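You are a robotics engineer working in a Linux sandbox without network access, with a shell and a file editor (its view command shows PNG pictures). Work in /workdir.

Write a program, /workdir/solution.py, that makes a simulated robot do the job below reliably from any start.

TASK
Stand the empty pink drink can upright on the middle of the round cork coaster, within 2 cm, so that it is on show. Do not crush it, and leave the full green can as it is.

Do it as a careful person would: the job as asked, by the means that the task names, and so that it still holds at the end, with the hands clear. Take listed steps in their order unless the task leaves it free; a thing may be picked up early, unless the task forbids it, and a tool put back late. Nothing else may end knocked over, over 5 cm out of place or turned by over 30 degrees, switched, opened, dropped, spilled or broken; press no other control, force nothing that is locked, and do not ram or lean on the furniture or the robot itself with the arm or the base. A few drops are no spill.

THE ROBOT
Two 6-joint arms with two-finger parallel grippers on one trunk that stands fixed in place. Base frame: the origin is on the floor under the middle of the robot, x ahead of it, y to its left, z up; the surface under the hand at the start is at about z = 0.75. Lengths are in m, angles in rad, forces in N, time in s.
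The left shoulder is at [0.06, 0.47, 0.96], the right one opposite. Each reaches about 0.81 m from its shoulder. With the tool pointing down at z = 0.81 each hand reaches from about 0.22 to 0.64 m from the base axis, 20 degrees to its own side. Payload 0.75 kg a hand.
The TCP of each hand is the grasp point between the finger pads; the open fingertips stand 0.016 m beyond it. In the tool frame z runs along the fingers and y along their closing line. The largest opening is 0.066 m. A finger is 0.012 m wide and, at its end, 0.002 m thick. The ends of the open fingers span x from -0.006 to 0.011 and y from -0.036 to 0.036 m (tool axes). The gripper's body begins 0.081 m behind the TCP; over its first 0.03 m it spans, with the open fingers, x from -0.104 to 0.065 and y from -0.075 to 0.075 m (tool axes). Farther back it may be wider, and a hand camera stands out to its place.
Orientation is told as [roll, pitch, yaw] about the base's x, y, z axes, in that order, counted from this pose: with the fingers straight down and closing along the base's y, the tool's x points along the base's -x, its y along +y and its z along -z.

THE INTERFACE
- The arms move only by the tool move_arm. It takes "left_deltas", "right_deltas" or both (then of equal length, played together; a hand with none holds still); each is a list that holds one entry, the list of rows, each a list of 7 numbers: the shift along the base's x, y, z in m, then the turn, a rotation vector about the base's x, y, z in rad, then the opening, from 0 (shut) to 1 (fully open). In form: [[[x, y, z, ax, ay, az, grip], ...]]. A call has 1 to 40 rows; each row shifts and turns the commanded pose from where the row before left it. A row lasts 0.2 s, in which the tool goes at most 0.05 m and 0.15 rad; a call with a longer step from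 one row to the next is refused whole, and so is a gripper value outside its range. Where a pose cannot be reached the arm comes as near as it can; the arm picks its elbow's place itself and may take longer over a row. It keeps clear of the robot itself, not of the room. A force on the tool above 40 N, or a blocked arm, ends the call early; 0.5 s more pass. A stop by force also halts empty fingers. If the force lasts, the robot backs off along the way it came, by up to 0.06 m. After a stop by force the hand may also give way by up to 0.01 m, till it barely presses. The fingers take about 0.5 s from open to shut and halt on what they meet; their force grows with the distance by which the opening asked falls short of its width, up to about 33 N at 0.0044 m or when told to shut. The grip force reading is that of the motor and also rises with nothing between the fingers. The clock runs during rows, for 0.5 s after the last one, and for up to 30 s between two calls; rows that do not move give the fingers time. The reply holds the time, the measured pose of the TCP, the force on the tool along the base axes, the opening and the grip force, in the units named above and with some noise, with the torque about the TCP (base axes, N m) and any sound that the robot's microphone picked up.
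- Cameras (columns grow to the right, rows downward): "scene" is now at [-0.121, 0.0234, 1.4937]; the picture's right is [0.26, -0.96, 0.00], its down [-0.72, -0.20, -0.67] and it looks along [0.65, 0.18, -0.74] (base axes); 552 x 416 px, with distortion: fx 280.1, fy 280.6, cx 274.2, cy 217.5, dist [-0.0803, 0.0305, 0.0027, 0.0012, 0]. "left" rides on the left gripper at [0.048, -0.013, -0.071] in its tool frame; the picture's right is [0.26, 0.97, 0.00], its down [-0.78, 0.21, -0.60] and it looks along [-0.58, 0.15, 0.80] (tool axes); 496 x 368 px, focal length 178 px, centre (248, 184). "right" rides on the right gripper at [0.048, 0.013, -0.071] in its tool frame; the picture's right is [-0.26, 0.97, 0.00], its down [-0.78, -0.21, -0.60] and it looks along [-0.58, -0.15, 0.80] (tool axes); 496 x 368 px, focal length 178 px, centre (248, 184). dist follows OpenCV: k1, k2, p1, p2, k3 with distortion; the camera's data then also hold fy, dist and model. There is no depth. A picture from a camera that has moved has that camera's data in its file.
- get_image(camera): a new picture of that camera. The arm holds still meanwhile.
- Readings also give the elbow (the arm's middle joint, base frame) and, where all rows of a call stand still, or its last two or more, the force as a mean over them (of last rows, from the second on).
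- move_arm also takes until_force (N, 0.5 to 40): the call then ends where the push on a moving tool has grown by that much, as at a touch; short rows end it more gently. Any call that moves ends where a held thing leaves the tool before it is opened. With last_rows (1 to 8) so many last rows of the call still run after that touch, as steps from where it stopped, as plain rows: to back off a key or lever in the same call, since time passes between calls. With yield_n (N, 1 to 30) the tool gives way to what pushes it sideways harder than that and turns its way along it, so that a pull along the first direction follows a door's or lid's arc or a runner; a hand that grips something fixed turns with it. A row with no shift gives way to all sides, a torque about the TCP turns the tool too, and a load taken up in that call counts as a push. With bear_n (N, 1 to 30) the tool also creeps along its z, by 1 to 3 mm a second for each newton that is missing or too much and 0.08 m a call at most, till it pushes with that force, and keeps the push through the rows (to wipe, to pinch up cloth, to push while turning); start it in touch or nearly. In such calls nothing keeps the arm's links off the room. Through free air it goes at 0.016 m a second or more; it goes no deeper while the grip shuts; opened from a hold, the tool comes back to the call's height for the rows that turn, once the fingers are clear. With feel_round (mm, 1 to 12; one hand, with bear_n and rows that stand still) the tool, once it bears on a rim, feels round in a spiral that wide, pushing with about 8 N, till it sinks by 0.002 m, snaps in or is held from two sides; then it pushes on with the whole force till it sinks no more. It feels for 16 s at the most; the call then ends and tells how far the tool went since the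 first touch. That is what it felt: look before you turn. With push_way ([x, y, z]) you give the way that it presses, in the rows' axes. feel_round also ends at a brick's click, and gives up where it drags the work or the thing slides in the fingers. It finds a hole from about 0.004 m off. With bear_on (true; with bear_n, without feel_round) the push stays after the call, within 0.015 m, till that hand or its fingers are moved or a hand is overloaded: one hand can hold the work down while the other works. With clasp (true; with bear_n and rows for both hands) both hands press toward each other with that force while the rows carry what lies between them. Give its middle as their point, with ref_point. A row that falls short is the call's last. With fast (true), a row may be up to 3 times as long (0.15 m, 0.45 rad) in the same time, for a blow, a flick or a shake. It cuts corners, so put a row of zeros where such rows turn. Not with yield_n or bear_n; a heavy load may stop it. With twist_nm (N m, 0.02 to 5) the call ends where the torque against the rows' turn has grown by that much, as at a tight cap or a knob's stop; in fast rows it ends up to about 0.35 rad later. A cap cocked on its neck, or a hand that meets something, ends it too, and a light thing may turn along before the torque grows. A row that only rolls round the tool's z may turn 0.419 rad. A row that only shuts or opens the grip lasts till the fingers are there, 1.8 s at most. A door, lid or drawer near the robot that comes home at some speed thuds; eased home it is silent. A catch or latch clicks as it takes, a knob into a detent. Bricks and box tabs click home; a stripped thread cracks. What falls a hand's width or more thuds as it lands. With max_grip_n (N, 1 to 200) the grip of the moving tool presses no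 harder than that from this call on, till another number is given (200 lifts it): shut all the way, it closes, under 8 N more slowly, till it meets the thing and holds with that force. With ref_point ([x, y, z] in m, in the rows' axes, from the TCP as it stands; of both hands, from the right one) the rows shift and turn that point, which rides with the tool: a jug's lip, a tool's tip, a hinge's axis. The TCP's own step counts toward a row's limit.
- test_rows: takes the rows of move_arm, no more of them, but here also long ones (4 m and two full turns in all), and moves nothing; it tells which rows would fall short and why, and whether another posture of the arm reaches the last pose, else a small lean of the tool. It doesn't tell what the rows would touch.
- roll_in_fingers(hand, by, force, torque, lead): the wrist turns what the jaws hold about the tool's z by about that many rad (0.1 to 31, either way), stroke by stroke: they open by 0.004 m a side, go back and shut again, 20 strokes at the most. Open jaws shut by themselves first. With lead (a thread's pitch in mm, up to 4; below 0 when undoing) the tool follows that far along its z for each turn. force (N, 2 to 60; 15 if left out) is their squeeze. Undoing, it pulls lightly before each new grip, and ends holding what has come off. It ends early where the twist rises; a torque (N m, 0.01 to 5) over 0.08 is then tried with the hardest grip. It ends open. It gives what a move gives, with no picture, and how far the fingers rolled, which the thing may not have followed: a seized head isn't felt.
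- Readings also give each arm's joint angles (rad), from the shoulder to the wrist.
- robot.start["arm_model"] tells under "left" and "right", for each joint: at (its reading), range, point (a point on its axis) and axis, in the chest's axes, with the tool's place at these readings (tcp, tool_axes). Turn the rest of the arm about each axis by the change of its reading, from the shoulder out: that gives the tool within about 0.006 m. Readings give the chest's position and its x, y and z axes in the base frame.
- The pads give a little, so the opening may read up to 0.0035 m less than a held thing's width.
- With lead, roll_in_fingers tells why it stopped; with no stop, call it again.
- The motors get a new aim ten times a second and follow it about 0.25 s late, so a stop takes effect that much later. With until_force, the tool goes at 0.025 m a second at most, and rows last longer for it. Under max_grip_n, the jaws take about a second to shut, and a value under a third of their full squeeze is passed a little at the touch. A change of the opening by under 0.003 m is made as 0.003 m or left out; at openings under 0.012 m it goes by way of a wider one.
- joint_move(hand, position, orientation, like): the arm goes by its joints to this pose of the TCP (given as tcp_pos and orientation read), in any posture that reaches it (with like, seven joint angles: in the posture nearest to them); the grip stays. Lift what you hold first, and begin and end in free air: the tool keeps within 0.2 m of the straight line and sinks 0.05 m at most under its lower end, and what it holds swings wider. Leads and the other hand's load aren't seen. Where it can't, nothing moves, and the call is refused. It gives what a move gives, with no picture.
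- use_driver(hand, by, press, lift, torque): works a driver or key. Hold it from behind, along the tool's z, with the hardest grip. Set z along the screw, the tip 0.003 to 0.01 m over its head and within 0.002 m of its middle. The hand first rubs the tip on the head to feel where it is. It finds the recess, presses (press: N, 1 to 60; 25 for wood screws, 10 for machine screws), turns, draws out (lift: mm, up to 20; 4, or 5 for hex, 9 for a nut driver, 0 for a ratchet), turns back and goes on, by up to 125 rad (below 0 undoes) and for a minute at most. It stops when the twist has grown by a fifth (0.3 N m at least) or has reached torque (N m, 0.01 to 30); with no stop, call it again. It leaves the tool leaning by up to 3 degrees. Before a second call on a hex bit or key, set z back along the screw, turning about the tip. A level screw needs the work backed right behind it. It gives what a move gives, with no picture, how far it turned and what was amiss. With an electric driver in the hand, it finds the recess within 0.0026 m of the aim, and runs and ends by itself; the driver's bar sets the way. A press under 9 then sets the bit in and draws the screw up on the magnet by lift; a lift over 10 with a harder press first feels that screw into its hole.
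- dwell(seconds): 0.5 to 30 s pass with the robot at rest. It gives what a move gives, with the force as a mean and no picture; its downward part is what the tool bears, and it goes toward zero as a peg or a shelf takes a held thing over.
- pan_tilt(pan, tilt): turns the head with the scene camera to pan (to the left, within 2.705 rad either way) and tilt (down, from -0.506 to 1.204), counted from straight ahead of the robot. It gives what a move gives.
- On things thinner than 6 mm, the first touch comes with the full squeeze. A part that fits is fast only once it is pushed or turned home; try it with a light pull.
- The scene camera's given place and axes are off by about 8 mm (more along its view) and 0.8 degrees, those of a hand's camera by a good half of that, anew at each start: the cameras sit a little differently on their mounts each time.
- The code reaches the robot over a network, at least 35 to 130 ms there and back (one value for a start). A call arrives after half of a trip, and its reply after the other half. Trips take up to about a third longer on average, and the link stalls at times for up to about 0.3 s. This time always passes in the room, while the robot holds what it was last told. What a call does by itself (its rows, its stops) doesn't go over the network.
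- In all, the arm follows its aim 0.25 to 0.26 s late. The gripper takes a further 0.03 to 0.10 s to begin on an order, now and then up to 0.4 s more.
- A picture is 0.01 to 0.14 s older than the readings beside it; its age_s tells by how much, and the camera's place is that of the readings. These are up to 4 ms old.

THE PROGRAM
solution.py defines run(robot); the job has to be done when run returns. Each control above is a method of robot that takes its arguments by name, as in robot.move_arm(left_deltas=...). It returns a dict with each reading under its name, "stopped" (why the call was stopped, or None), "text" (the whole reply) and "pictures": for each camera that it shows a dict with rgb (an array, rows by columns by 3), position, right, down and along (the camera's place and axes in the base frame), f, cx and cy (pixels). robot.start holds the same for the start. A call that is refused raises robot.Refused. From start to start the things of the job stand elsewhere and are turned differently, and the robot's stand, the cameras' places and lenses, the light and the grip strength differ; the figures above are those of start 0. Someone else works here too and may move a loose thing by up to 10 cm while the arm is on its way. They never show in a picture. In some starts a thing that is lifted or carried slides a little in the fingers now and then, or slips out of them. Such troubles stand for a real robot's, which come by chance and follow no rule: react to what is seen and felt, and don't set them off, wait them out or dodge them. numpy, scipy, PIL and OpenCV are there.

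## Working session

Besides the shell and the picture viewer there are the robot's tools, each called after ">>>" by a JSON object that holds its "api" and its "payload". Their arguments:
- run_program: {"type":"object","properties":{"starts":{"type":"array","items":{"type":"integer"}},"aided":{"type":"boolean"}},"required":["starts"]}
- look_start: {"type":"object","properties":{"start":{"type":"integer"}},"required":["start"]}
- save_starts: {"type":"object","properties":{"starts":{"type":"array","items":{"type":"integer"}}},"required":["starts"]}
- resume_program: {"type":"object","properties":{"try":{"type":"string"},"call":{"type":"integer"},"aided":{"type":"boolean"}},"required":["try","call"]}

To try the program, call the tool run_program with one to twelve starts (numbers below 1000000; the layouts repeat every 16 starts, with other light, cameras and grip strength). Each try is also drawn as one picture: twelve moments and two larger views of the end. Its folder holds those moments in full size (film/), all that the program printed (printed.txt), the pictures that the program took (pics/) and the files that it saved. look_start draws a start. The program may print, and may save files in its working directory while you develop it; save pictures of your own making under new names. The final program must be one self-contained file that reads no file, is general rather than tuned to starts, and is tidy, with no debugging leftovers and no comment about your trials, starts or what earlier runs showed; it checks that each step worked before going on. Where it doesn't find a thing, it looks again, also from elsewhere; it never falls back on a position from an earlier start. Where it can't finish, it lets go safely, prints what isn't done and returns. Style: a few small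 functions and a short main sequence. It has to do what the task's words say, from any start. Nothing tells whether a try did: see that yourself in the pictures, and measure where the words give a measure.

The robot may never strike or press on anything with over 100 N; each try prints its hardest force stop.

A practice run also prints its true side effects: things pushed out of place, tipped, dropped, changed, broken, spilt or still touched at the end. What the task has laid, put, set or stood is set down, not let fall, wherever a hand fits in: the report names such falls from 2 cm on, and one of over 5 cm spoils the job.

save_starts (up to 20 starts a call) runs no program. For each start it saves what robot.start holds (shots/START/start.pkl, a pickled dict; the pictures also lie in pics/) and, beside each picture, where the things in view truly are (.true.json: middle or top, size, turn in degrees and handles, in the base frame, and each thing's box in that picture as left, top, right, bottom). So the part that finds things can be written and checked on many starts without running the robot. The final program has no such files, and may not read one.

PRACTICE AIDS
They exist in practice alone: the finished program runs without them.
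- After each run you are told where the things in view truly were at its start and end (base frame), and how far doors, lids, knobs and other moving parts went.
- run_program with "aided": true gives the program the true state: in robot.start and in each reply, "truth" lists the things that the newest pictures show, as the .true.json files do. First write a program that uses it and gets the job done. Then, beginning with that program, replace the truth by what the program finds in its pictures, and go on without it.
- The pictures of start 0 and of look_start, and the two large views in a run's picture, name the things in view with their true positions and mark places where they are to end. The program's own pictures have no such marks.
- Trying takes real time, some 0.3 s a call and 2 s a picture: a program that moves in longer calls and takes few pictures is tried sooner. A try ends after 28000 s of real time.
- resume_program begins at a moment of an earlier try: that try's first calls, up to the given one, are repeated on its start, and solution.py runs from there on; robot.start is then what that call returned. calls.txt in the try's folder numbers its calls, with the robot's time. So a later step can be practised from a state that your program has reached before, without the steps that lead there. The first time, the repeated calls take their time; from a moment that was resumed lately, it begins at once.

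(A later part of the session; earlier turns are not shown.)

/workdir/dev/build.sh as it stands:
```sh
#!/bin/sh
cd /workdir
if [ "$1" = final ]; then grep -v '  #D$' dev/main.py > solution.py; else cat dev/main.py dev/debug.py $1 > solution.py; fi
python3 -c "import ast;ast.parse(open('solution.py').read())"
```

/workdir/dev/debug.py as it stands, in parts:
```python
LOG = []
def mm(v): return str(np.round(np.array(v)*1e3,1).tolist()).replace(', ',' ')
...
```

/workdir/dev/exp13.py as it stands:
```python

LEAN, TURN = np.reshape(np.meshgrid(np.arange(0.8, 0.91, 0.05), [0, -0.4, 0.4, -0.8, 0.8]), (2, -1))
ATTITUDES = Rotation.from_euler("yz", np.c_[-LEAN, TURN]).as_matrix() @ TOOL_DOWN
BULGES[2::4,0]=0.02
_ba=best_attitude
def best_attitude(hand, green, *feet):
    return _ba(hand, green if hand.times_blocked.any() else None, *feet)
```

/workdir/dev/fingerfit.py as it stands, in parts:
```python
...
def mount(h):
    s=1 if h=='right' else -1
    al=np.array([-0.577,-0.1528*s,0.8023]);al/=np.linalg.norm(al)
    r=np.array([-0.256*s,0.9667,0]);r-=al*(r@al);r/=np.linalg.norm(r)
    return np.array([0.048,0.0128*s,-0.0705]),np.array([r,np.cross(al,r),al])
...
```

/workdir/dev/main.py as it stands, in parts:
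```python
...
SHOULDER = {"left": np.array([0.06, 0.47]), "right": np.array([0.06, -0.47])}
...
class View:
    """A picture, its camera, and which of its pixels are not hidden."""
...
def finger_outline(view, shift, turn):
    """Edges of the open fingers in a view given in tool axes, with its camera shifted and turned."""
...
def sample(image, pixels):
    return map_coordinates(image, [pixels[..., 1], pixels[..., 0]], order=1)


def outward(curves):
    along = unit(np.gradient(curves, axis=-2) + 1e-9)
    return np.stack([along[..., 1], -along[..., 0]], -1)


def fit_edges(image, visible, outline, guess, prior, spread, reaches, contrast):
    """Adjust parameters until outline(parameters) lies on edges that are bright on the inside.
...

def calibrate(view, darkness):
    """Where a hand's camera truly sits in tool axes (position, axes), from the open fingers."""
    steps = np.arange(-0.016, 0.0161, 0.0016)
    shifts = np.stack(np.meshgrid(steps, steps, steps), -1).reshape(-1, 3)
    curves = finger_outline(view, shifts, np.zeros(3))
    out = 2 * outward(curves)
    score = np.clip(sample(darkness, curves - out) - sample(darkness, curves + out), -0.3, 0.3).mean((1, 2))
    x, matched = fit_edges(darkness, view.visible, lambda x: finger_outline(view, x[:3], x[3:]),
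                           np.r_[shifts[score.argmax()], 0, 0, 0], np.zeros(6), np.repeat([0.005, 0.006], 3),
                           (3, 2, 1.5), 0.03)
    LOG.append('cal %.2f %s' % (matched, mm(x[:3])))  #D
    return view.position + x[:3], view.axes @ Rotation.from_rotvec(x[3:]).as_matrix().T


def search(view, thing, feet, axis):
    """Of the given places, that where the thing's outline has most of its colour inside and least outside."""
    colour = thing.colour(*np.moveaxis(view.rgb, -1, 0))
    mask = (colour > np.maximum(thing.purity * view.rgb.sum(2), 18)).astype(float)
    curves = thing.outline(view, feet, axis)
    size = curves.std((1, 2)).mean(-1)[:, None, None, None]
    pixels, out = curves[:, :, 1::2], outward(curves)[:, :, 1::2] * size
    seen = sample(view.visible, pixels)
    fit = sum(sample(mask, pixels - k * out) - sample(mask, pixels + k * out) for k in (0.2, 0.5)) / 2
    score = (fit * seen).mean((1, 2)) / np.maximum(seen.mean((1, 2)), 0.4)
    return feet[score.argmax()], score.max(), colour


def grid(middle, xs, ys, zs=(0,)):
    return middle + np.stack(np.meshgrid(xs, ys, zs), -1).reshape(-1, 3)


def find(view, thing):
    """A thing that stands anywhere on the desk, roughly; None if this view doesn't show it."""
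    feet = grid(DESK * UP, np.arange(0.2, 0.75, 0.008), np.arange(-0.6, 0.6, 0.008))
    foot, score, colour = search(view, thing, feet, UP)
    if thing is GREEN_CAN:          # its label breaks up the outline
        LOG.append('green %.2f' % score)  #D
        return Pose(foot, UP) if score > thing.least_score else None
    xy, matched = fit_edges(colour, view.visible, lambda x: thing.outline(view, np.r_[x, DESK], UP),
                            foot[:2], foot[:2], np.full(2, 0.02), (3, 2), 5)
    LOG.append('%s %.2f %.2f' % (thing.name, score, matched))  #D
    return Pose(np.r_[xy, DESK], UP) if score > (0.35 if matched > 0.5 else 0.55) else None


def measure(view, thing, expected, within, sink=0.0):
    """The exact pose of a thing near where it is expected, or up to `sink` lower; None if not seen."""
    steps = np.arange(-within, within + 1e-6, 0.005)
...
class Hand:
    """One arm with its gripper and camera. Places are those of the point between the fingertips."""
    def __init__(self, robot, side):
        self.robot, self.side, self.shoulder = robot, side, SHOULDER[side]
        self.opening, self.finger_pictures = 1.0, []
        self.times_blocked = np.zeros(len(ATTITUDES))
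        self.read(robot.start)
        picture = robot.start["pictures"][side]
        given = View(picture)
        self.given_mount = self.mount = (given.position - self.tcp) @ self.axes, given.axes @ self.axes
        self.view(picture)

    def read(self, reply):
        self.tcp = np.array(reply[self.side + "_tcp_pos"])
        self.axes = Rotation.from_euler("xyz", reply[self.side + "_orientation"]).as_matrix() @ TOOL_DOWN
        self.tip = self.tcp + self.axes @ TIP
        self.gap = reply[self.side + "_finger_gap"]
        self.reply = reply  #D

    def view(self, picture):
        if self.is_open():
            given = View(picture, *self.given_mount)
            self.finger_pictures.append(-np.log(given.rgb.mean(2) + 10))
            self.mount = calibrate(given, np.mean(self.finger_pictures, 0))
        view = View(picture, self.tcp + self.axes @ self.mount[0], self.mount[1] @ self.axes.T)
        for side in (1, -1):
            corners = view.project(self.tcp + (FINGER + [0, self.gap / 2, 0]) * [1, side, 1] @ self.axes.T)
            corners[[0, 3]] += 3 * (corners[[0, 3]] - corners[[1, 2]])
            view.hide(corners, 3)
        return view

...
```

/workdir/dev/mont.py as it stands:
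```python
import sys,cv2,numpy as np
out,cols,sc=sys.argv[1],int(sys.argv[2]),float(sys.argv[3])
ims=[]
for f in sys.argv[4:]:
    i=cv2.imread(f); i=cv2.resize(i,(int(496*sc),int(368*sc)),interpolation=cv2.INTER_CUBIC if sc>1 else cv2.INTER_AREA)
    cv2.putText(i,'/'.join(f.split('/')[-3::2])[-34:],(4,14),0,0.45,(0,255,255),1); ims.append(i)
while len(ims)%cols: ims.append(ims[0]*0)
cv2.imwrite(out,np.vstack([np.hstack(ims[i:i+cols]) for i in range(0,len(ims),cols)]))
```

```bash
cd /workdir && cut -c1-220 runs/028_start181/log.txt | grep -v "^coaster" | head -60
```

```text
survey can=[485.0 -103.0 750.0] coaster=[436.1 200.9 750.0] green=[400.0 -200.0 750.0] | cal 0.97 [-0.5 -2.0 10.9];cal 0.96 [-2.7 0.9 -2.2];pink can 0.80 0.86;coaster 0.98 1.00;green 0.67
PLAN left cost 1.90 lean/turn [-0.85  0.  ] None
straddle 0 can=[485.7 -108.4 747.7]/[-1.9 -2.7] off(x -39.9 y -11.5 d -38.9) gap 66.1/0.1 F[-11 18 1] t12 TRUE[486 -107 807] 0 rel -9 | cal 0.97 [-0.7 -2.2 11.3];pink can 0.73 0.88
straddle 1 can=[486.3 -106.9 748.4]/[-1.1 -3.2] off(x -5.4 y 0.9 d -29.6) gap 66.1/0.1 F[-14 23 1] t13 TRUE[486 -107 807] 0 rel -8 | cal 0.89 [-0.7 -2.3 11.3];pink can 0.63 0.87
straddle 2 can=[486.5 -108.0 748.5]/[-1.5 -3.0] off(x 0.8 y 1.2 d -11.0) gap 66.1/0.1 F[-16 25 0] t16 TRUE[486 -107 807] 0 rel -9 | cal 0.86 [-0.6 -2.2 11.4];pink can 0.67 0.88
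straddle 3 can=[484.7 -100.0 753.3]/[-3.1 -2.9] off(x 10.5 y 0.2 d 6.5) gap 66.1/0.2 F[3 -5 6] t18 TRUE[486 -107 807] 0 rel -9 | cal 0.76 [2.7 1.7 2.8];pink can 0.79 0.87
straddle 4 can=[489.4 -109.5 750.1]/[-3.3 -1.4] off(x -11.8 y -1.3 d 37.2) gap 66.1/0.2 F[12 -15 -3] t21 TRUE[490 -104 807] 0 rel -10 | cal 0.89 [-0.6 -2.2 11.3];pink can 0.97 0.82
straddle 5 can=[488.5 -108.6 749.6]/[-2.4 -2.5] off(x -0.1 y 0.4 d 25.2) gap 66.1/0.0 F[-12 20 4] t23 TRUE[490 -104 808] 0 rel -12 | cal 0.88 [-0.6 -2.2 11.4];pink can 1.00 0.91
SETBACK the hand was blocked on its way to the can
risen gap 66.1/0.0 F[10 -14 -6] t28 TRUE[490 -104 807] 0 rel -12 | 
survey can=[489.2 -100.4 750.0] coaster=[436.0 200.9 750.0] green=[400.0 -200.0 750.0] | pink can 0.76 0.86;coaster 0.98 1.00;green 0.67
PLAN right cost 2.36 lean/turn [-0.8  0. ] [480.8 -52.8 750.0]
straddle 0 can=[492.8 -99.9 751.3]/[-2.2 1.5] off(x -36.0 y 7.4 d -37.7) gap 66.1/0.2 F[-12 -9 1] t37 TRUE[490 -104 807] 0 rel -3 | cal 0.99 [-2.7 0.9 -2.1];pink can 0.78 0.91
straddle 1 can=[493.6 -100.5 752.1]/[-2.6 1.4] off(x -3.1 y -0.5 d -32.1) gap 66.1/0.0 F[-11 -13 2] t38 TRUE[490 -104 807] 0 rel -3 | cal 0.99 [-2.6 1.0 -2.1];pink can 0.58 0.93
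straddle 2 can=[493.0 -99.6 751.8]/[-2.5 1.4] off(x 1.2 y -0.0 d -10.7) gap 66.1/0.1 F[-8 -10 5] t40 TRUE[490 -104 807] 0 rel -3 | cal 1.00 [-2.6 0.9 -2.1];pink can 0.69 0.83
straddle 3 can=[491.5 -98.9 751.6]/[-2.0 1.6] off(x 1.2 y 2.3 d 1.8) gap 66.1/0.1 F[1 3 3] t44 TRUE[490 -104 807] 0 rel -3 | cal 1.00 [-2.6 0.9 -2.2];pink can 0.76 0.92
straddle 3 can=[492.0 -98.8 752.0]/[-2.4 1.3] off(x -1.9 y 0.3 d 6.2) gap 66.1/0.1 F[-5 -7 4] t46 TRUE[490 -104 807] 0 rel -3 | cal 1.00 [-2.6 0.8 -2.1];pink can 0.79 0.88
straddle 4 can=[490.4 -96.8 751.6]/[-1.6 1.1] off(x 3.8 y 0.0 d 11.7) gap 66.1/0.0 F[-3 1 2] t48 TRUE[490 -103 808] 1 rel -3 | cal 0.99 [-2.5 0.7 -2.1];pink can 0.81 0.93
straddle 5 can=[489.7 -97.6 751.0]/[-2.2 1.1] off(x 2.8 y -0.1 d 39.0) gap 66.1/0.0 F[3 0 3] t51 TRUE[490 -104 807] 0 rel -4 | cal 1.00 [-2.6 0.8 -2.1];pink can 0.97 0.90
shut can=[490.0 -98.1 750.3]/[-1.7 1.5] off(x 1.3 y -0.2 d 40.1) gap 64.7/6.7 F[1 -1 3] t54 TRUE[490 -105 807] 0 rel -4 | pink can 0.98 0.93
held can=[489.7 -96.9 768.2]/[-1.8 0.3] off(x 1.3 y -0.1 d 40.9) aim=[490.0 -98.1 769.3] gap 64.7/6.4 F[2 -3 -6] t57 TRUE[489 -105 824] 1 rel -3 | pink can 0.96 0.95
held can=[485.3 -67.6 770.8]/[-1.9 1.3] off(x 1.2 y -0.2 d 40.9) aim=[484.5 -67.3 769.3] gap 64.7/7.0 F[-8 -11 4] t61 TRUE[484 -74 826] 1 rel -4 | pink can 0.98 1.00
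held can=[479.8 -50.7 768.5]/[-1.5 1.6] off(x 1.1 y -0.1 d 40.8) aim=[481.6 -50.6 769.3] gap 64.7/7.1 F[-10 -14 3] t62 TRUE[479 -57 824] 1 rel -3 | pink can 0.98 0.98
held can=[481.0 -50.2 753.6]/[-1.2 2.1] off(x 0.9 y -0.2 d 40.5) aim=[481.6 -50.6 755.3] gap 64.7/6.6 F[-8 -11 6] t64 TRUE[481 -57 810] 1 rel -3 | pink can 0.98 0.93
held can=[484.2 -45.9 752.0]/[-2.8 0.5] off(x 0.8 y -0.1 d 41.7) aim=[481.6 -50.6 748.3] gap 64.7/6.4 F[4 8 -1] t67 TRUE[483 -54 808] 1 rel -3 | pink can 1.00 0.95
NIP 1 0.0647
sliding can=[485.0 -48.0 752.6]/[-3.0 0.7] off(x -2.5 y -0.1 d 36.2) gap 66.1/0.1 F[2 -2 -5] t76 TRUE[484 -55 808] 0 rel -1 | cal 1.00 [-2.5 0.8 -2.0];pink can 0.97 0.91
sliding can=[485.0 -49.2 751.7]/[-2.5 2.1] off(x -2.5 y -0.2 d 18.2) gap 66.1/0.2 F[3 -3 -7] t78 TRUE[484 -54 808] 1 rel 0 | cal 1.00 [-2.6 0.8 -2.1];pink can 0.97 1.00
sliding can=[485.4 -49.5 751.0]/[-1.9 1.6] off(x -3.5 y -3.1 d 4.9) gap 66.1/0.0 F[2 -1 -9] t79 TRUE[484 -55 807] 0 rel 0 | cal 1.00 [-2.6 0.8 -2.0];pink can 0.80 0.93
risen gap 66.1/0.0 F[12 13 -3] t84 TRUE[484 -55 807] 0 rel -0 | 
survey can=[484.2 -50.4 750.0] coaster=[436.1 201.0 750.0] green=[400.0 -200.0 750.0] | pink can 0.77 0.88;coaster 0.98 1.00;green 0.67
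PLAN left cost 1.76 lean/turn [-0.8 -0.4] None
straddle 0 can=[481.3 -56.6 745.0]/[-2.0 -2.1] off(x -42.9 y -8.0 d -43.4) gap 66.1/0.1 F[-15 13 1] t93 TRUE[484 -55 807] 0 rel -11 | cal 0.88 [-0.4 -2.1 11.3];pink can 0.72 0.80
straddle 1 can=None gap 66.1/0.1 F[-16 18 0] t94 TRUE[521 20 807] 0 rel -3 | cal 0.88 [-0.4 -2.0 11.3];pink can 0.17 0.19
SETBACK the can is no longer where it was
risen gap 66.1/0.0 F[16 -16 -2] t100 TRUE[521 20 807] 0 rel -4 | 
survey can=[523.1 25.1 750.0] coaster=[436.1 201.0 750.0] green=[400.0 -200.0 750.0] | pink can 0.79 0.91;coaster 0.98 1.00;green 0.67
PLAN left cost 1.76 lean/turn [-0.8 -0.4] None
straddle 0 can=[517.3 18.5 744.8]/[-1.6 -2.4] off(x -47.1 y -10.6 d -42.5) gap 66.1/0.1 F[-12 9 2] t109 TRUE[521 20 807] 0 rel -11 | cal 0.89 [-0.5 -2.1 11.4];pink can 0.72 0.84
straddle 1 can=[520.8 16.8 747.9]/[-2.3 -1.2] off(x -3.1 y 0.8 d -26.4) gap 66.1/0.0 F[-14 12 2] t110 TRUE[521 20 807] 0 rel -10 | cal 0.90 [-0.5 -2.0 11.4];pink can 0.61 0.84
straddle 2 can=[519.2 17.1 747.0]/[-1.9 -2.2] off(x -2.2 y -0.0 d -6.5) gap 66.1/0.1 F[6 -5 3] t113 TRUE[521 20 807] 0 rel -10 | cal 0.88 [-0.5 -1.9 11.4];pink can 0.71 0.87
straddle 3 can=[519.5 16.4 747.4]/[-2.0 -1.9] off(x 0.0 y -0.3 d -0.0) gap 66.1/0.1 F[-8 7 4] t116 TRUE[521 20 807] 0 rel -11 | cal 0.88 [-0.4 -1.8 11.3];pink can 0.74 0.89
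straddle 4 can=[518.4 15.9 746.9]/[-1.8 -2.3] off(x 2.6 y -0.9 d 16.3) gap 66.1/0.1 F[1 -1 6] t118 TRUE[521 20 808] 0 rel -10 | cal 0.88 [-0.4 -1.8 11.3];pink can 1.00 1.00
straddle 5 can=[517.7 13.7 747.2]/[-2.1 -1.7] off(x -1.5 y -0.5 d 44.6) gap 66.1/0.0 F[-2 2 5] t121 TRUE[522 21 807] 0 rel -10 | cal 0.89 [-0.3 -1.8 11.3];pink can 1.00 0.83
shut can=[518.4 12.4 747.5]/[-2.2 -1.0] off(x -1.8 y 0.1 d 45.1) gap 63.6/5.3 F[-7 5 7] t124 TRUE[522 20 807] 0 rel -10 | pink can 1.00 0.92
held can=[521.1 8.0 769.1]/[-3.9 0.9] off(x -2.9 y -0.2 d 47.5) aim=[518.4 12.4 766.5] gap 63.6/5.1 F[0 0 -10] t128 TRUE[523 18 829] 3 rel -10 | pink can 1.00 0.78
held can=[509.7 34.9 773.9]/[-2.6 -1.0] off(x -3.5 y 0.2 d 47.6) aim=[507.7 34.9 766.5] gap 63.6/5.0 F[-9 6 -1] t131 TRUE[512 43 834] 1 rel -10 | pink can 1.00 0.63
held can=[496.2 61.1 766.3]/[-2.1 -0.6] off(x -3.1 y 0.3 d 47.7) aim=[496.0 61.6 766.5] gap 63.6/5.0 F[15 -11 -8] t134 TRUE[499 70 826] 0 rel -10 | pink can 1.00 0.71
held can=[482.3 86.8 767.6]/[-2.1 -0.8] off(x -3.1 y -0.1 d 47.7) aim=[482.6 87.8 766.5] gap 63.6/4.6 F[16 -10 -7] t136 TRUE[485 96 827] 0 rel -9 | pink can 1.00 0.72
held can=[471.5 114.6 772.1]/[-3.0 -1.3] off(x -3.3 y 0.3 d 47.6) aim=[468.8 113.6 766.5] gap 63.6/4.8 F[-5 2 0] t139 TRUE[473 124 831] 1 rel -9 | pink can 1.00 0.75
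held can=[457.3 140.4 766.3]/[-2.2 -0.7] off(x -3.0 y -0.2 d 47.6) aim=[457.1 141.0 766.5] gap 63.6/5.3 F[12 -9 -10] t142 TRUE[460 151 825] 0 rel -9 | pink can 1.00 0.74
held can=[444.7 166.0 768.8]/[-2.5 -1.0] off(x -2.9 y -0.2 d 47.7) aim=[443.0 166.7 766.5] gap 63.6/4.9 F[14 -8 -8] t144 TRUE[447 176 827] 0 rel -9 | pink can 1.00 0.79
held can=[432.3 188.3 767.7]/[-2.3 -0.9] off(x -3.0 y 0.1 d 47.7) aim=[431.4 188.2 766.5] gap 63.6/4.9 F[11 -7 -9] t145 TRUE[434 199 826] 0 rel -9 | pink can 1.00 0.85
held can=[431.4 188.2 763.5]/[-2.6 -0.8] off(x -3.0 y 0.0 d 47.6) aim=[431.4 188.2 758.5] gap 63.6/5.0 F[-6 4 6] t149 TRUE[433 199 822] 1 rel -9 | pink can 1.00 0.92
held can=[432.2 187.2 755.2]/[-2.2 -0.2] off(x -2.7 y 0.2 d 51.0) aim=[431.4 188.2 751.5] gap 63.6/5.2 F[-10 7 7] t152 TRUE[433 199 813] 0 rel -8 | pink can 1.00 0.89
NIP 1 0.0636
sliding can=[429.4 187.2 755.6]/[-1.5 -0.1] off(x -1.6 y -0.9 d 40.3) gap 66.1/0.1 F[8 -3 -7] t159 TRUE[432 197 814] 1 rel -7 | cal 0.89 [-0.4 -1.9 11.3];pink can 0.97 0.96
sliding can=[429.4 189.0 755.1]/[-2.0 -0.5] off(x -2.3 y -0.1 d 29.1) gap 66.1/0.0 F[-1 -2 -10] t161 TRUE[431 198 813] 0 rel -7 | cal 0.89 [-0.4 -1.9 11.3];pink can 1.00 0.98
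sliding can=[429.7 190.3 754.6]/[-1.7 -1.0] off(x -0.1 y -0.4 d 14.0) gap 66.1/0.0 F[2 0 -9] t163 TRUE[431 198 813] 0 rel -8 | cal 0.86 [-0.4 -1.8 11.3];pink can 0.95 0.95
sliding can=[430.3 190.9 754.4]/[-1.7 -1.0] off(x -0.8 y -0.8 d 0.6) gap 66.1/0.0 F[0 -1 -10] t165 TRUE[431 198 813] 0 rel -8 | cal 0.88 [-0.4 -2.0 11.4];pink can 0.74 0.88
```

```bash
cd /workdir && python3 - <<'EOF'
import glob,re,numpy as np
n=0
for f in sorted(glob.glob('runs/0[12]*/log.txt')):
    side=None;C={'left':[],'right':[]}
    for l in open(f):
        m=re.match(r'PLAN (\w+)',l)
        if m: side=m[1]
        cs=re.findall(r'cal ([0-9.]+) \[(\S+) (\S+) (\S+)\]',l)
        if side is None and len(cs)==2:
            C['left'].append(cs[0]);C['right'].append(cs[1])
        elif side and len(cs)==1: C[side].append(cs[0])
    for s,c in C.items():
        if len(c)<3: continue
        c=np.array(c,float);med=np.median(c[:,1:],0);d=np.linalg.norm(c[:,1:]-med,axis=1);n+=len(c)
        if d.max()>1.5 or c[:,0].min()<0.75: print(f[5:17],s,len(c),med,[(i,c[i].tolist()) for i in range(len(c)) if d[i]>1.5 or c[i,0]<.75][:4])
print(n)
EOF
ls runs/028_start181/pics | head -24
```

```text
015_start99/ left 7 [ 2.4  3.4 -4.8] [(0, [0.74, 2.5, 3.5, -5.1])]
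018_start123 left 7 [0. 0. 0.] [(2, [0.74, -0.0, -0.0, 0.0]), (3, [0.71, -0.0, -0.0, 0.0]), (4, [0.67, -0.0, -0.0, 0.0]), (5, [0.68, -0.0, -0.0, 0.0])]
019_start130 left 15 [-4.8  0.9  2. ] [(0, [0.6, -5.2, 0.8, 2.2])]
019_start132 left 23 [-4.6 -1.3 -3.1] [(8, [0.97, -2.4, -0.9, 2.4]), (10, [0.97, -2.4, -0.9, 2.4]), (12, [0.97, -2.4, -1.0, 2.4]), (14, [0.97, -2.4, -1.0, 2.4])]
020_start130 left 13 [-4.9  0.8  2.1] [(0, [0.6, -5.2, 0.8, 2.2])]
020_start135 right 23 [4.5 1.3 3.3] [(7, [0.99, -3.4, -2.8, 4.0]), (9, [0.97, -3.2, -2.6, 4.0]), (11, [0.94, -3.3, -2.6, 3.9]), (13, [0.93, -3.2, -2.5, 3.8])]
021_start142 left 15 [ 8.2 -5.3 -5.6] [(0, [0.83, 7.3, -6.5, -6.5])]
022_start152 left 29 [-5.7  5.9  5.7] [(14, [0.93, 3.0, -1.2, -1.5]), (16, [0.96, 3.1, -1.2, -1.5]), (22, [0.96, 3.0, -0.8, -1.3]), (24, [0.92, 3.0, -1.1, -1.4])]
022_start154 right 24 [ 0.2  -2.5   4.35] [(8, [1.0, -0.8, -2.1, -4.4]), (10, [0.99, -0.9, -2.1, -4.4]), (12, [0.96, -0.8, -2.1, -4.5]), (14, [0.94, -0.8, -2.1, -4.4])]
028_start181 left 19 [-0.4 -2.  11.3] [(4, [0.76, 2.7, 1.7, 2.8])]
868
000_left.json
000_left.png
000_right.json
000_right.png
000_scene.json
000_scene.png
005_scene.json
005_scene.png
007_left.json
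007_left.png
010_left.json
010_left.png
012_left.json
012_left.png
016_left.json
016_left.png
018_left.json
018_left.png
020_left.json
020_left.png
027_scene.json
027_scene.png
029_right.json
029_right.png
```

```bash
cd /workdir && cat runs/028_start181/pics/016_left.json; echo; sed -n 1,22p runs/028_start181/calls.txt | cut -c1-200; python3 dev/mont.py /tmp/m.png 3 1 runs/028_start181/pics/0{00,07,10,12,16,18}_left.png
```

```text
{"position": [0.416, -0.0453, 0.887], "right": [0.6815, 0.7182, -0.1405], "down": [0.1779, 0.0236, 0.9838], "along": [0.7098, -0.6955, -0.1116], "f": 177.9, "cx": 248.0, "cy": 184.0, "age_s": 0.053}
1 2.9 s move_arm
2 5.8 s move_arm
3 7.1 s pan_tilt
4 7.2 s get_image
5 11.8 s move_arm
6 11.9 s get_image
7 13.4 s move_arm
8 13.5 s get_image
9 15.6 s move_arm
10 15.6 s get_image
11 17.5 s move_arm
12 18.5 s move_arm
13 18.6 s get_image
14 20.6 s move_arm
15 20.7 s get_image
16 22.6 s move_arm
17 22.6 s get_image
18 25.9 s move_arm
19 27.5 s move_arm
20 31.9 s move_arm
21 32.9 s pan_tilt
22 33.0 s get_image
```

View /tmp/m.png

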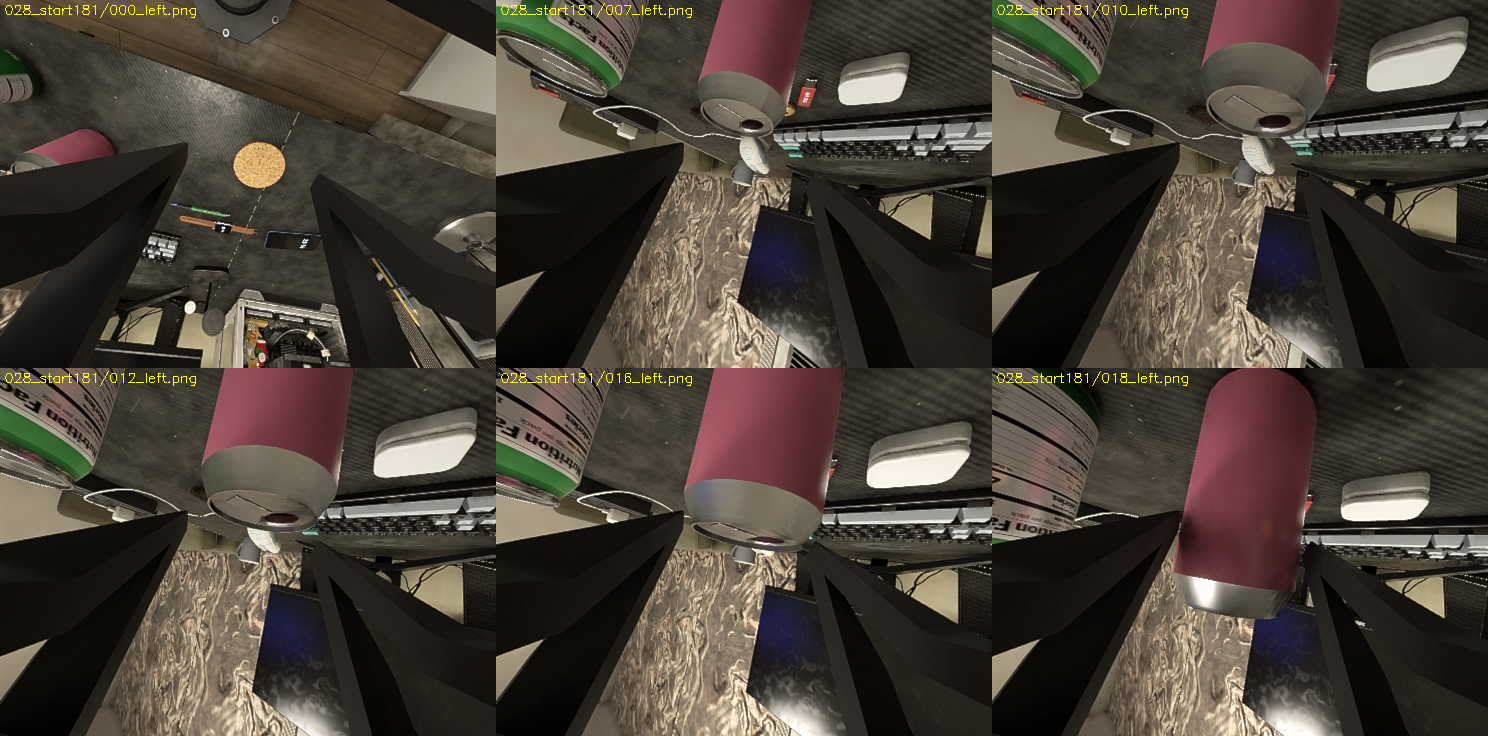

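```bash
cd /workdir && python3 - <<'EOF'
s=open('dev/main.py').read()
def rep(a,b):
    global s
    assert s.count(a)==1,a
    s=s.replace(a,b)
a=s.index('def calibrate(');b=s.index('def search(')
s=s[:a]+'''def grid(middle, xs, ys, zs=(0,)):
    return middle + np.stack(np.meshgrid(xs, ys, zs), -1).reshape(-1, 3)


def calibrate(view, darkness, so_far):
    """How a hand's camera is shifted and turned on its mount, as the edges of the open fingers tell."""
    steps = 0.0016 * np.arange(-10, 11)
    shifts = grid(0, steps, steps, steps)
    curves = finger_outline(view, shifts, np.zeros(3))
    out = 2 * outward(curves)
    score = np.clip(sample(darkness, curves - out) - sample(darkness, curves + out), -0.3, 0.3).mean((1, 2))
    fits = [fit_edges(darkness, view.visible, lambda x: finger_outline(view, x[:3], x[3:]), guess, np.zeros(6),
                      np.repeat([0.005, 0.006], 3), (3, 2, 1.5), 0.03)
            for guess in (np.r_[shifts[score.argmax()], 0, 0, 0], so_far)]
    x, matched = max(fits, key=lambda fit: fit[1]); LOG.append('cal %.2f %s' % (matched, mm(x[:3])))  #D
    return max(fits, key=lambda fit: fit[1])[0]


'''+s[b:]
rep('''    return feet[score.argmax()], score.max(), colour


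def grid(middle, xs, ys, zs=(0,)):
    return middle + np.stack(np.meshgrid(xs, ys, zs), -1).reshape(-1, 3)
''','''    return feet[score.argmax()], score.max(), colour
''')
rep('''        self.given_mount = self.mount = (given.position - self.tcp) @ self.axes, given.axes @ self.axes
''','''        self.mount, self.mount_error = ((given.position - self.tcp) @ self.axes, given.axes @ self.axes), np.zeros(6)
''')
rep('''            given = View(picture, *self.given_mount)
            self.finger_pictures.append(-np.log(given.rgb.mean(2) + 10))
            self.mount = calibrate(given, np.mean(self.finger_pictures, 0))
        view = View(picture, self.tcp + self.axes @ self.mount[0], self.mount[1] @ self.axes.T)
''','''            given = View(picture, *self.mount)
            self.finger_pictures.append(-np.log(given.rgb.mean(2) + 10))
            self.mount_error = calibrate(given, np.mean(self.finger_pictures, 0), self.mount_error)
        shift, turn = self.mount_error[:3], Rotation.from_rotvec(self.mount_error[3:]).as_matrix()
        view = View(picture, self.tcp + self.axes @ (self.mount[0] + shift), self.mount[1] @ (self.axes @ turn).T)
''')
open('dev/main.py','w').write(s)
EOF
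dev/build.sh dev/exp13.py
cat > /tmp/cal.py <<'EOF'
import pickle,time
exec(open('dev/main.py').read()+open('dev/debug.py').read())
class R: pass
for i in range(16):
    r=R();r.start=pickle.load(open(f'shots/{i}/start.pkl','rb'));t=time.time()
    hs=[Hand(r,s) for s in SHOULDER];print(i,LOG,'%.2f'%(time.time()-t));LOG.clear()
EOF
python3 /tmp/cal.py
```

```text
0 ['cal 0.96 [-3.2 0.9 -0.3]', 'cal 0.94 [0.0 -1.7 -2.6]'] 0.34
1 ['cal 0.94 [-2.7 -3.2 -2.3]', 'cal 0.94 [0.4 -3.5 -2.6]'] 0.31
2 ['cal 0.88 [0.7 -3.1 -0.1]', 'cal 0.92 [3.1 4.3 4.4]'] 0.31
3 ['cal 0.92 [-7.6 1.5 6.6]', 'cal 0.97 [0.7 5.2 2.1]'] 0.31
4 ['cal 0.78 [-2.0 -2.5 7.3]', 'cal 0.94 [-0.9 4.8 3.8]'] 0.30
5 ['cal 0.97 [-5.3 2.9 5.4]', 'cal 0.96 [3.6 2.1 -7.4]'] 0.30
6 ['cal 0.99 [0.6 -4.4 1.2]', 'cal 0.99 [-2.9 -0.7 -2.0]'] 0.29
7 ['cal 1.00 [1.0 -2.7 -4.3]', 'cal 0.85 [-4.7 1.5 2.8]'] 0.31
8 ['cal 0.83 [-0.5 3.4 -6.3]', 'cal 0.96 [6.2 -0.1 -7.5]'] 0.32
9 ['cal 0.71 [1.4 2.6 -1.1]', 'cal 0.97 [2.7 1.2 -0.6]'] 0.29
10 ['cal 0.99 [5.1 2.0 -3.5]', 'cal 0.97 [-2.9 2.4 -6.2]'] 0.31
11 ['cal 0.99 [2.4 -1.4 -6.9]', 'cal 0.94 [-10.2 -1.1 4.2]'] 0.30
12 ['cal 0.89 [-5.8 -3.2 10.5]', 'cal 0.94 [0.4 -0.0 1.1]'] 0.31
13 ['cal 0.97 [0.3 1.1 0.6]', 'cal 0.93 [1.8 3.6 -3.7]'] 0.30
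14 ['cal 0.83 [4.0 1.1 0.3]', 'cal 0.97 [-6.1 1.2 4.5]'] 0.33
15 ['cal 0.88 [2.5 -0.7 1.3]', 'cal 0.90 [0.4 -7.6 4.2]'] 0.30
```

>>> {"api": "run_program", "payload": {"starts": [181,123], "aided": true}}

```text
start 181: the program ran to its end; ended at 84 s after 71 calls; force stops 0; side effects: none; picture: runs/029_start181/film.png
truly, at the start (base frame, m): empty drink can middle [0.486, -0.107, 0.807], turned 105.0 degrees; coaster top [0.435, 0.193, 0.756], turned 19.0 degrees; coaster middle [0.435, 0.193, 0.753], turned 19.0 degrees; drink can middle [0.396, -0.2, 0.807], turned -90.0 degrees; pen middle [0.583, 0.1, 0.755], turned -88.0 degrees; smart watch middle [0.625, 0.165, 0.755], turned 2.0 degrees; long watch strap middle [0.627, 0.1, 0.752], turned to 0.8 degrees (shut -20.0, open 75.0); buckle watch strap middle [0.623, 0.218, 0.752], turned to 0.9 degrees (shut -20.0, open 75.0); earbud case lid middle [0.605, -0.05, 0.771], turned to -0.0 degrees (shut 0.0, open 105.0); earbud case middle [0.605, -0.05, 0.758], turned -98.0 degrees; blue phone middle [0.622, 0.355, 0.754], turned 11.0 degrees
truly, at the end (base frame, m): empty drink can middle [0.434, 0.2, 0.813], turned 124.0 degrees; coaster top [0.436, 0.19, 0.756], turned 19.0 degrees; drink can middle [0.396, -0.2, 0.807], turned -90.0 degrees; socket block switch middle [0.378, -0.6, 0.791], turned to 7.0 degrees (shut -7.0, open 7.0); coaster middle [0.436, 0.19, 0.753], turned 19.0 degrees; mouse dock plug middle [0.534, -0.6, 0.805], turned -90.0 degrees; mouse dock lead middle [0.603, -0.507, 0.763]; blue phone middle [0.622, 0.355, 0.754], turned 11.0 degrees; paint brush middle [0.617, -0.265, 0.758], turned -99.0 degrees; desk lamp middle [0.546, 0.742,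 0.955], turned 85.0 degrees
truly, parts that move: long watch strap turns from -20 (shut) to 75 (open) degrees: 0.8 at the start, 0.8 to 0.8 on the way, 0.8 at the end; buckle watch strap turns from -20 (shut) to 75 (open) degrees: 0.9 at the start, 0.9 to 0.9 on the way, 0.9 at the end; earbud case lid turns from 0 (shut) to 105 (open) degrees: -0 at the start, -0 to -0 on the way, -0 at the end; socket block switch turns from -7 (shut) to 7 (open) degrees: 7 at the start, 7 to 7 on the way, 7 at the end; space bar slides from 0 (shut) to 4 (open) mm: -0 at the start, -0 to -0 on the way, -0 at the end; second alt key slides from 0 (shut) to 4 (open) mm: -0 at the start, -0 to -0 on the way, -0 at the end; alt key slides from 0 (shut) to 4 (open) mm: -0 at the start, -0 to -0 on the way, -0 at the end; function key slides from 0 (shut) to 4 (open) mm: -0 at the start, -0 to -0 on the way, -0 at the end
PLAN left cost 1.90 lean/turn [-0.85  0.  ] None
SETBACK the can is no longer where it was
PLAN left cost 1.70 lean/turn [-0.8  0. ] None
The pink can stands on the middle of the coaster.

start 123: the program ran to its end; ended at 78 s after 71 calls; force stops 0; side effects: none; picture: runs/029_start123/film.png
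truly, at the start (base frame, m): empty drink can middle [0.477, -0.102, 0.807], turned 23.0 degrees; coaster top [0.482, 0.076, 0.756], turned 76.0 degrees; drink can middle [0.465, -0.235, 0.807], turned -90.0 degrees; coaster middle [0.482, 0.076, 0.753], turned 76.0 degrees; earbud case lid middle [0.605, -0.15, 0.771], turned to -0.0 degrees (shut 0.0, open 105.0); earbud case middle [0.605, -0.15, 0.758], turned -98.0 degrees; pen middle [0.583, 0.0, 0.755], turned -88.0 degrees; red usb stick middle [0.615, -0.226, 0.754], turned 45.0 degrees; buckle watch strap middle [0.623, 0.118, 0.752], turned to 0.9 degrees (shut -20.0, open 75.0); smart watch middle [0.625, 0.065, 0.755], turned 2.0 degrees; long watch strap middle [0.627, 0.0, 0.752], turned to 0.8 degrees (shut -20.0, open 75.0); blue phone middle [0.622, 0.255, 0.754], turned 11.0 degrees; space bar middle [0.704, -0.167, 0.776], slid to -0.0 (shut 0.0, open 0.004); paint brush middle [0.617, -0.365, 0.758], turned -99.0 degrees; alt key middle [0.707, -0.095, 0.776], slid to -0.0 (shut 0.0, open 0.004); second alt key middle [0.701, -0.238, 0.776], slid to -0.0 (shut 0.0, open 0.004)
truly, at the end (base frame, m): empty drink can middle [0.48, 0.077, 0.813], turned 27.0 degrees; coaster top [0.482, 0.076, 0.756], turned 76.0 degrees; drink can middle [0.465, -0.235, 0.807], turned -90.0 degrees; desk lamp middle [0.546, 0.642, 0.955], turned 85.0 degrees; socket block switch middle [0.378, -0.7, 0.791], turned to 7.0 degrees (shut -7.0, open 7.0); paint brush middle [0.617, -0.365, 0.758], turned -99.0 degrees; blue pencil middle [0.629, 0.549, 0.819], turned -86.0 degrees; yellow pencil middle [0.642, 0.548, 0.828], turned -86.0 degrees; pen pot middle [0.628, 0.535, 0.799], turned -90.0 degrees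; mouse dock plug middle [0.534, -0.7, 0.805], turned -90.0 degrees; blue phone middle [0.622, 0.255, 0.754], turned 11.0 degrees
truly, parts that move: earbud case lid turns from 0 (shut) to 105 (open) degrees: -0 at the start, -0 to -0 on the way, -0 at the end; buckle watch strap turns from -20 (shut) to 75 (open) degrees: 0.9 at the start, 0.9 to 0.9 on the way, 0.9 at the end; long watch strap turns from -20 (shut) to 75 (open) degrees: 0.8 at the start, 0.8 to 0.8 on the way, 0.8 at the end; space bar slides from 0 (shut) to 4 (open) mm: -0 at the start, -0 to -0 on the way, -0 at the end; alt key slides from 0 (shut) to 4 (open) mm: -0 at the start, -0 to -0 on the way, -0 at the end; second alt key slides from 0 (shut) to 4 (open) mm: -0 at the start, -0 to -0 on the way, -0 at the end; socket block switch turns from -7 (shut) to 7 (open) degrees: 7 at the start, 7 to 7 on the way, 7 at the end; system key slides from 0 (shut) to 4 (open) mm: -0 at the start, -0 to -0 on the way, -0 at the end
PLAN left cost 1.70 lean/turn [-0.8  0. ] None
The pink can stands on the middle of the coaster.
```

```bash
cd /workdir && for s in 181 123; do grep -o "cal [0-9.]* \[[^]]*\]" runs/029_start$s/log.txt | tr '\n' ';'; echo; done; tail -22 runs/029_start181/log.txt | cut -c1-200
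```

```text
cal 0.97 [-0.5 -2.0 10.9];cal 0.96 [-2.7 0.9 -2.2];cal 0.92 [-0.5 -1.8 11.2];cal 0.94 [-0.5 -1.9 11.2];cal 0.92 [-0.5 -1.9 11.3];cal 0.94 [-0.5 -1.8 11.2];cal 0.94 [-0.5 -1.8 11.2];cal 0.89 [-0.5 -2.0 11.3];cal 0.92 [-0.7 -2.2 11.2];cal 0.97 [-0.7 -2.2 11.2];cal 0.99 [-0.6 -2.2 11.2];cal 0.97 [-0.6 -2.1 11.2];cal 0.99 [-0.6 -2.2 11.2];
cal 0.97 [-0.5 -0.7 0.3];cal 0.99 [5.1 5.6 3.9];cal 0.94 [-0.3 0.0 0.4];cal 0.92 [-0.2 0.2 0.3];cal 0.89 [-0.2 0.3 0.2];cal 0.86 [0.5 0.7 0.2];cal 0.88 [0.4 0.5 0.3];cal 0.90 [0.3 0.4 0.3];cal 0.92 [-0.3 -0.0 0.3];cal 0.93 [-0.3 -0.0 0.7];cal 0.96 [-0.2 -0.1 0.9];cal 0.99 [-0.2 -0.2 0.8];
held can=[479.1 57.0 772.4]/[-2.8 -2.1] off(x -4.7 y -0.1 d 49.6) aim=[478.5 57.2 768.6] gap 63.3/5.3 F[11 -14 -8] t51 TRUE[477 64 830] 0 rel -10 | pink can 1.00 0.80
coaster coaster=None | coaster 0.00 0.00
held can=[470.5 84.4 770.7]/[-2.2 -2.5] off(x -4.6 y 0.0 d 49.6) aim=[470.1 85.7 768.6] gap 63.3/5.5 F[10 -14 -9] t52 TRUE[469 91 828] 0 rel -11 | pink can 1.00 0.80
coaster coaster=None | coaster 0.08 0.00
held can=[462.0 113.0 771.4]/[-2.7 -1.9] off(x -4.3 y 0.0 d 49.6) aim=[461.5 113.0 768.6] gap 63.3/5.3 F[10 -12 -9] t54 TRUE[459 120 829] 0 rel -10 | pink can 1.00 0.75
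coaster coaster=[440.9 189.6 752.3]/[-2.5 -2.3] | coaster 0.64 0.89
held can=[455.2 141.7 774.6]/[-2.3 -2.3] off(x -4.4 y 0.0 d 49.6) aim=[454.0 141.9 771.3] gap 63.3/5.6 F[10 -11 -10] t56 TRUE[451 148 831] 1 rel -11 | pink can 1.00 0.79
coaster coaster=None | coaster 0.74 0.68
held can=[444.8 167.0 772.7]/[-2.4 -2.2] off(x -4.6 y 0.0 d 49.6) aim=[446.6 170.4 771.3] gap 63.3/5.1 F[11 -11 -10] t58 TRUE[440 175 828] 1 rel -11 | pink can 1.00 0.88
coaster coaster=None | coaster 0.41 0.78
held can=[441.2 189.4 772.7]/[-2.0 -2.6] off(x -5.0 y 0.1 d 49.6) aim=[440.9 189.6 771.3] gap 63.3/5.2 F[11 -10 -8] t59 TRUE[436 198 828] 1 rel -10 | pink can 1.00 0.88
coaster coaster=None | coaster 0.43 0.94
held can=[442.6 191.1 767.1]/[-3.4 -1.9] off(x -4.9 y 0.1 d 49.6) aim=[440.9 189.6 763.3] gap 63.3/5.1 F[0 1 6] t63 TRUE[436 201 822] 1 rel -11 | pink can 1.00 0.93
held can=[440.7 189.9 758.7]/[-2.8 -1.4] off(x -4.5 y 0.2 d 50.6) aim=[440.9 189.6 756.3] gap 63.6/5.1 F[-10 8 7] t64 TRUE[435 201 813] 0 rel -10 | pink can 1.00 0.86
NIP 1 0.0636
sliding can=[440.6 190.9 759.4]/[-4.0 -1.8] off(x -4.7 y 0.6 d 41.5) gap 66.1/0.1 F[2 -4 -5] t72 TRUE[435 199 814] 1 rel -10 | cal 0.97 [-0.7 -2.2 11.2];pink can 0.96 0.77
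sliding can=[440.9 193.0 759.1]/[-3.8 -2.6] off(x -2.6 y 0.6 d 28.1) gap 66.1/0.1 F[0 -4 -6] t74 TRUE[434 199 814] 1 rel -9 | cal 0.99 [-0.6 -2.2 11.2];pink can 1.00 1.00
sliding can=[440.2 195.1 758.5]/[-3.3 -2.9] off(x -0.6 y 0.6 d 14.2) gap 66.1/0.1 F[2 -2 -3] t76 TRUE[434 199 814] 1 rel -9 | cal 0.97 [-0.6 -2.1 11.2];pink can 0.91 0.93
sliding can=[439.6 197.1 757.6]/[-2.7 -2.9] off(x -0.6 y 5.5 d -1.5) gap 66.1/0.1 F[3 -2 -4] t78 TRUE[434 200 814] 1 rel -7 | cal 0.99 [-0.6 -2.2 11.2];pink can 0.74 0.88
risen gap 66.1/0.1 F[3 -1 -11] t81 TRUE[434 200 813] 0 rel -7 | 
survey can=[437.5 208.2 756.0] coaster=[436.6 199.2 750.0] green=[400.0 -200.0 750.0] | pink can 0.80 0.81;coaster 0.92 1.00;green 0.69
The pink can stands on the middle of the coaster.
```

```bash
cd /workdir && cat dev/exp8.py dev/exp9.py
```

```text
# inject: in the middle of a carrying step near the coaster the can slides down to the desk
_step=Hand.step
STATE={'done':False}
def step(hand,shift=np.zeros(3),turn=np.zeros(3),pace=0.03,**k):
    for t in hand.reply.get('truth',[]):
        if 'centre' in t: STATE[t['name']]=np.array(t['centre'])
    STATE.setdefault('at',0.075+0.05*((hand.robot.start['left_tcp_pos'][0]*7919)%1))
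    if not STATE['done'] and pace==0.01 and hand.opening==0 and np.linalg.norm(shift[:2])>0.02 and apart(STATE['coaster'],STATE['empty drink can'])<STATE['at']:
        STATE['done']=True
        print('SETBACK injected slip at %.3f'%apart(STATE['coaster'],STATE['empty drink can']))
        _step(hand,shift*0.2,turn*0.2,pace)
        hand.set_jaws(0.0,1);hand.set_jaws(1.0);hand.set_jaws(0.0)
        return _step(hand,shift*0.8,turn*0.8,pace)
    return _step(hand,shift,turn,pace,**k)
Hand.step=step

# inject: the first time, the can is set down half on the coaster's edge
_carry=carry
STATE={'done':False}
def carry(hand,can,attitude,coaster,spot,green):
    if not STATE['done']:
        STATE['done']=True
        d=0.055+0.02*((hand.robot.start['left_tcp_pos'][0]*7919)%1)
        spot=Pose(coaster.foot+d*unit((can.foot-coaster.foot)*[1,1,0]),UP)
        print('SETBACK injected edge %.3f'%d)
    return _carry(hand,can,attitude,coaster,spot,green)
```

```bash
cd /workdir && dev/build.sh dev/exp9.py
```

```text
(no output)
```

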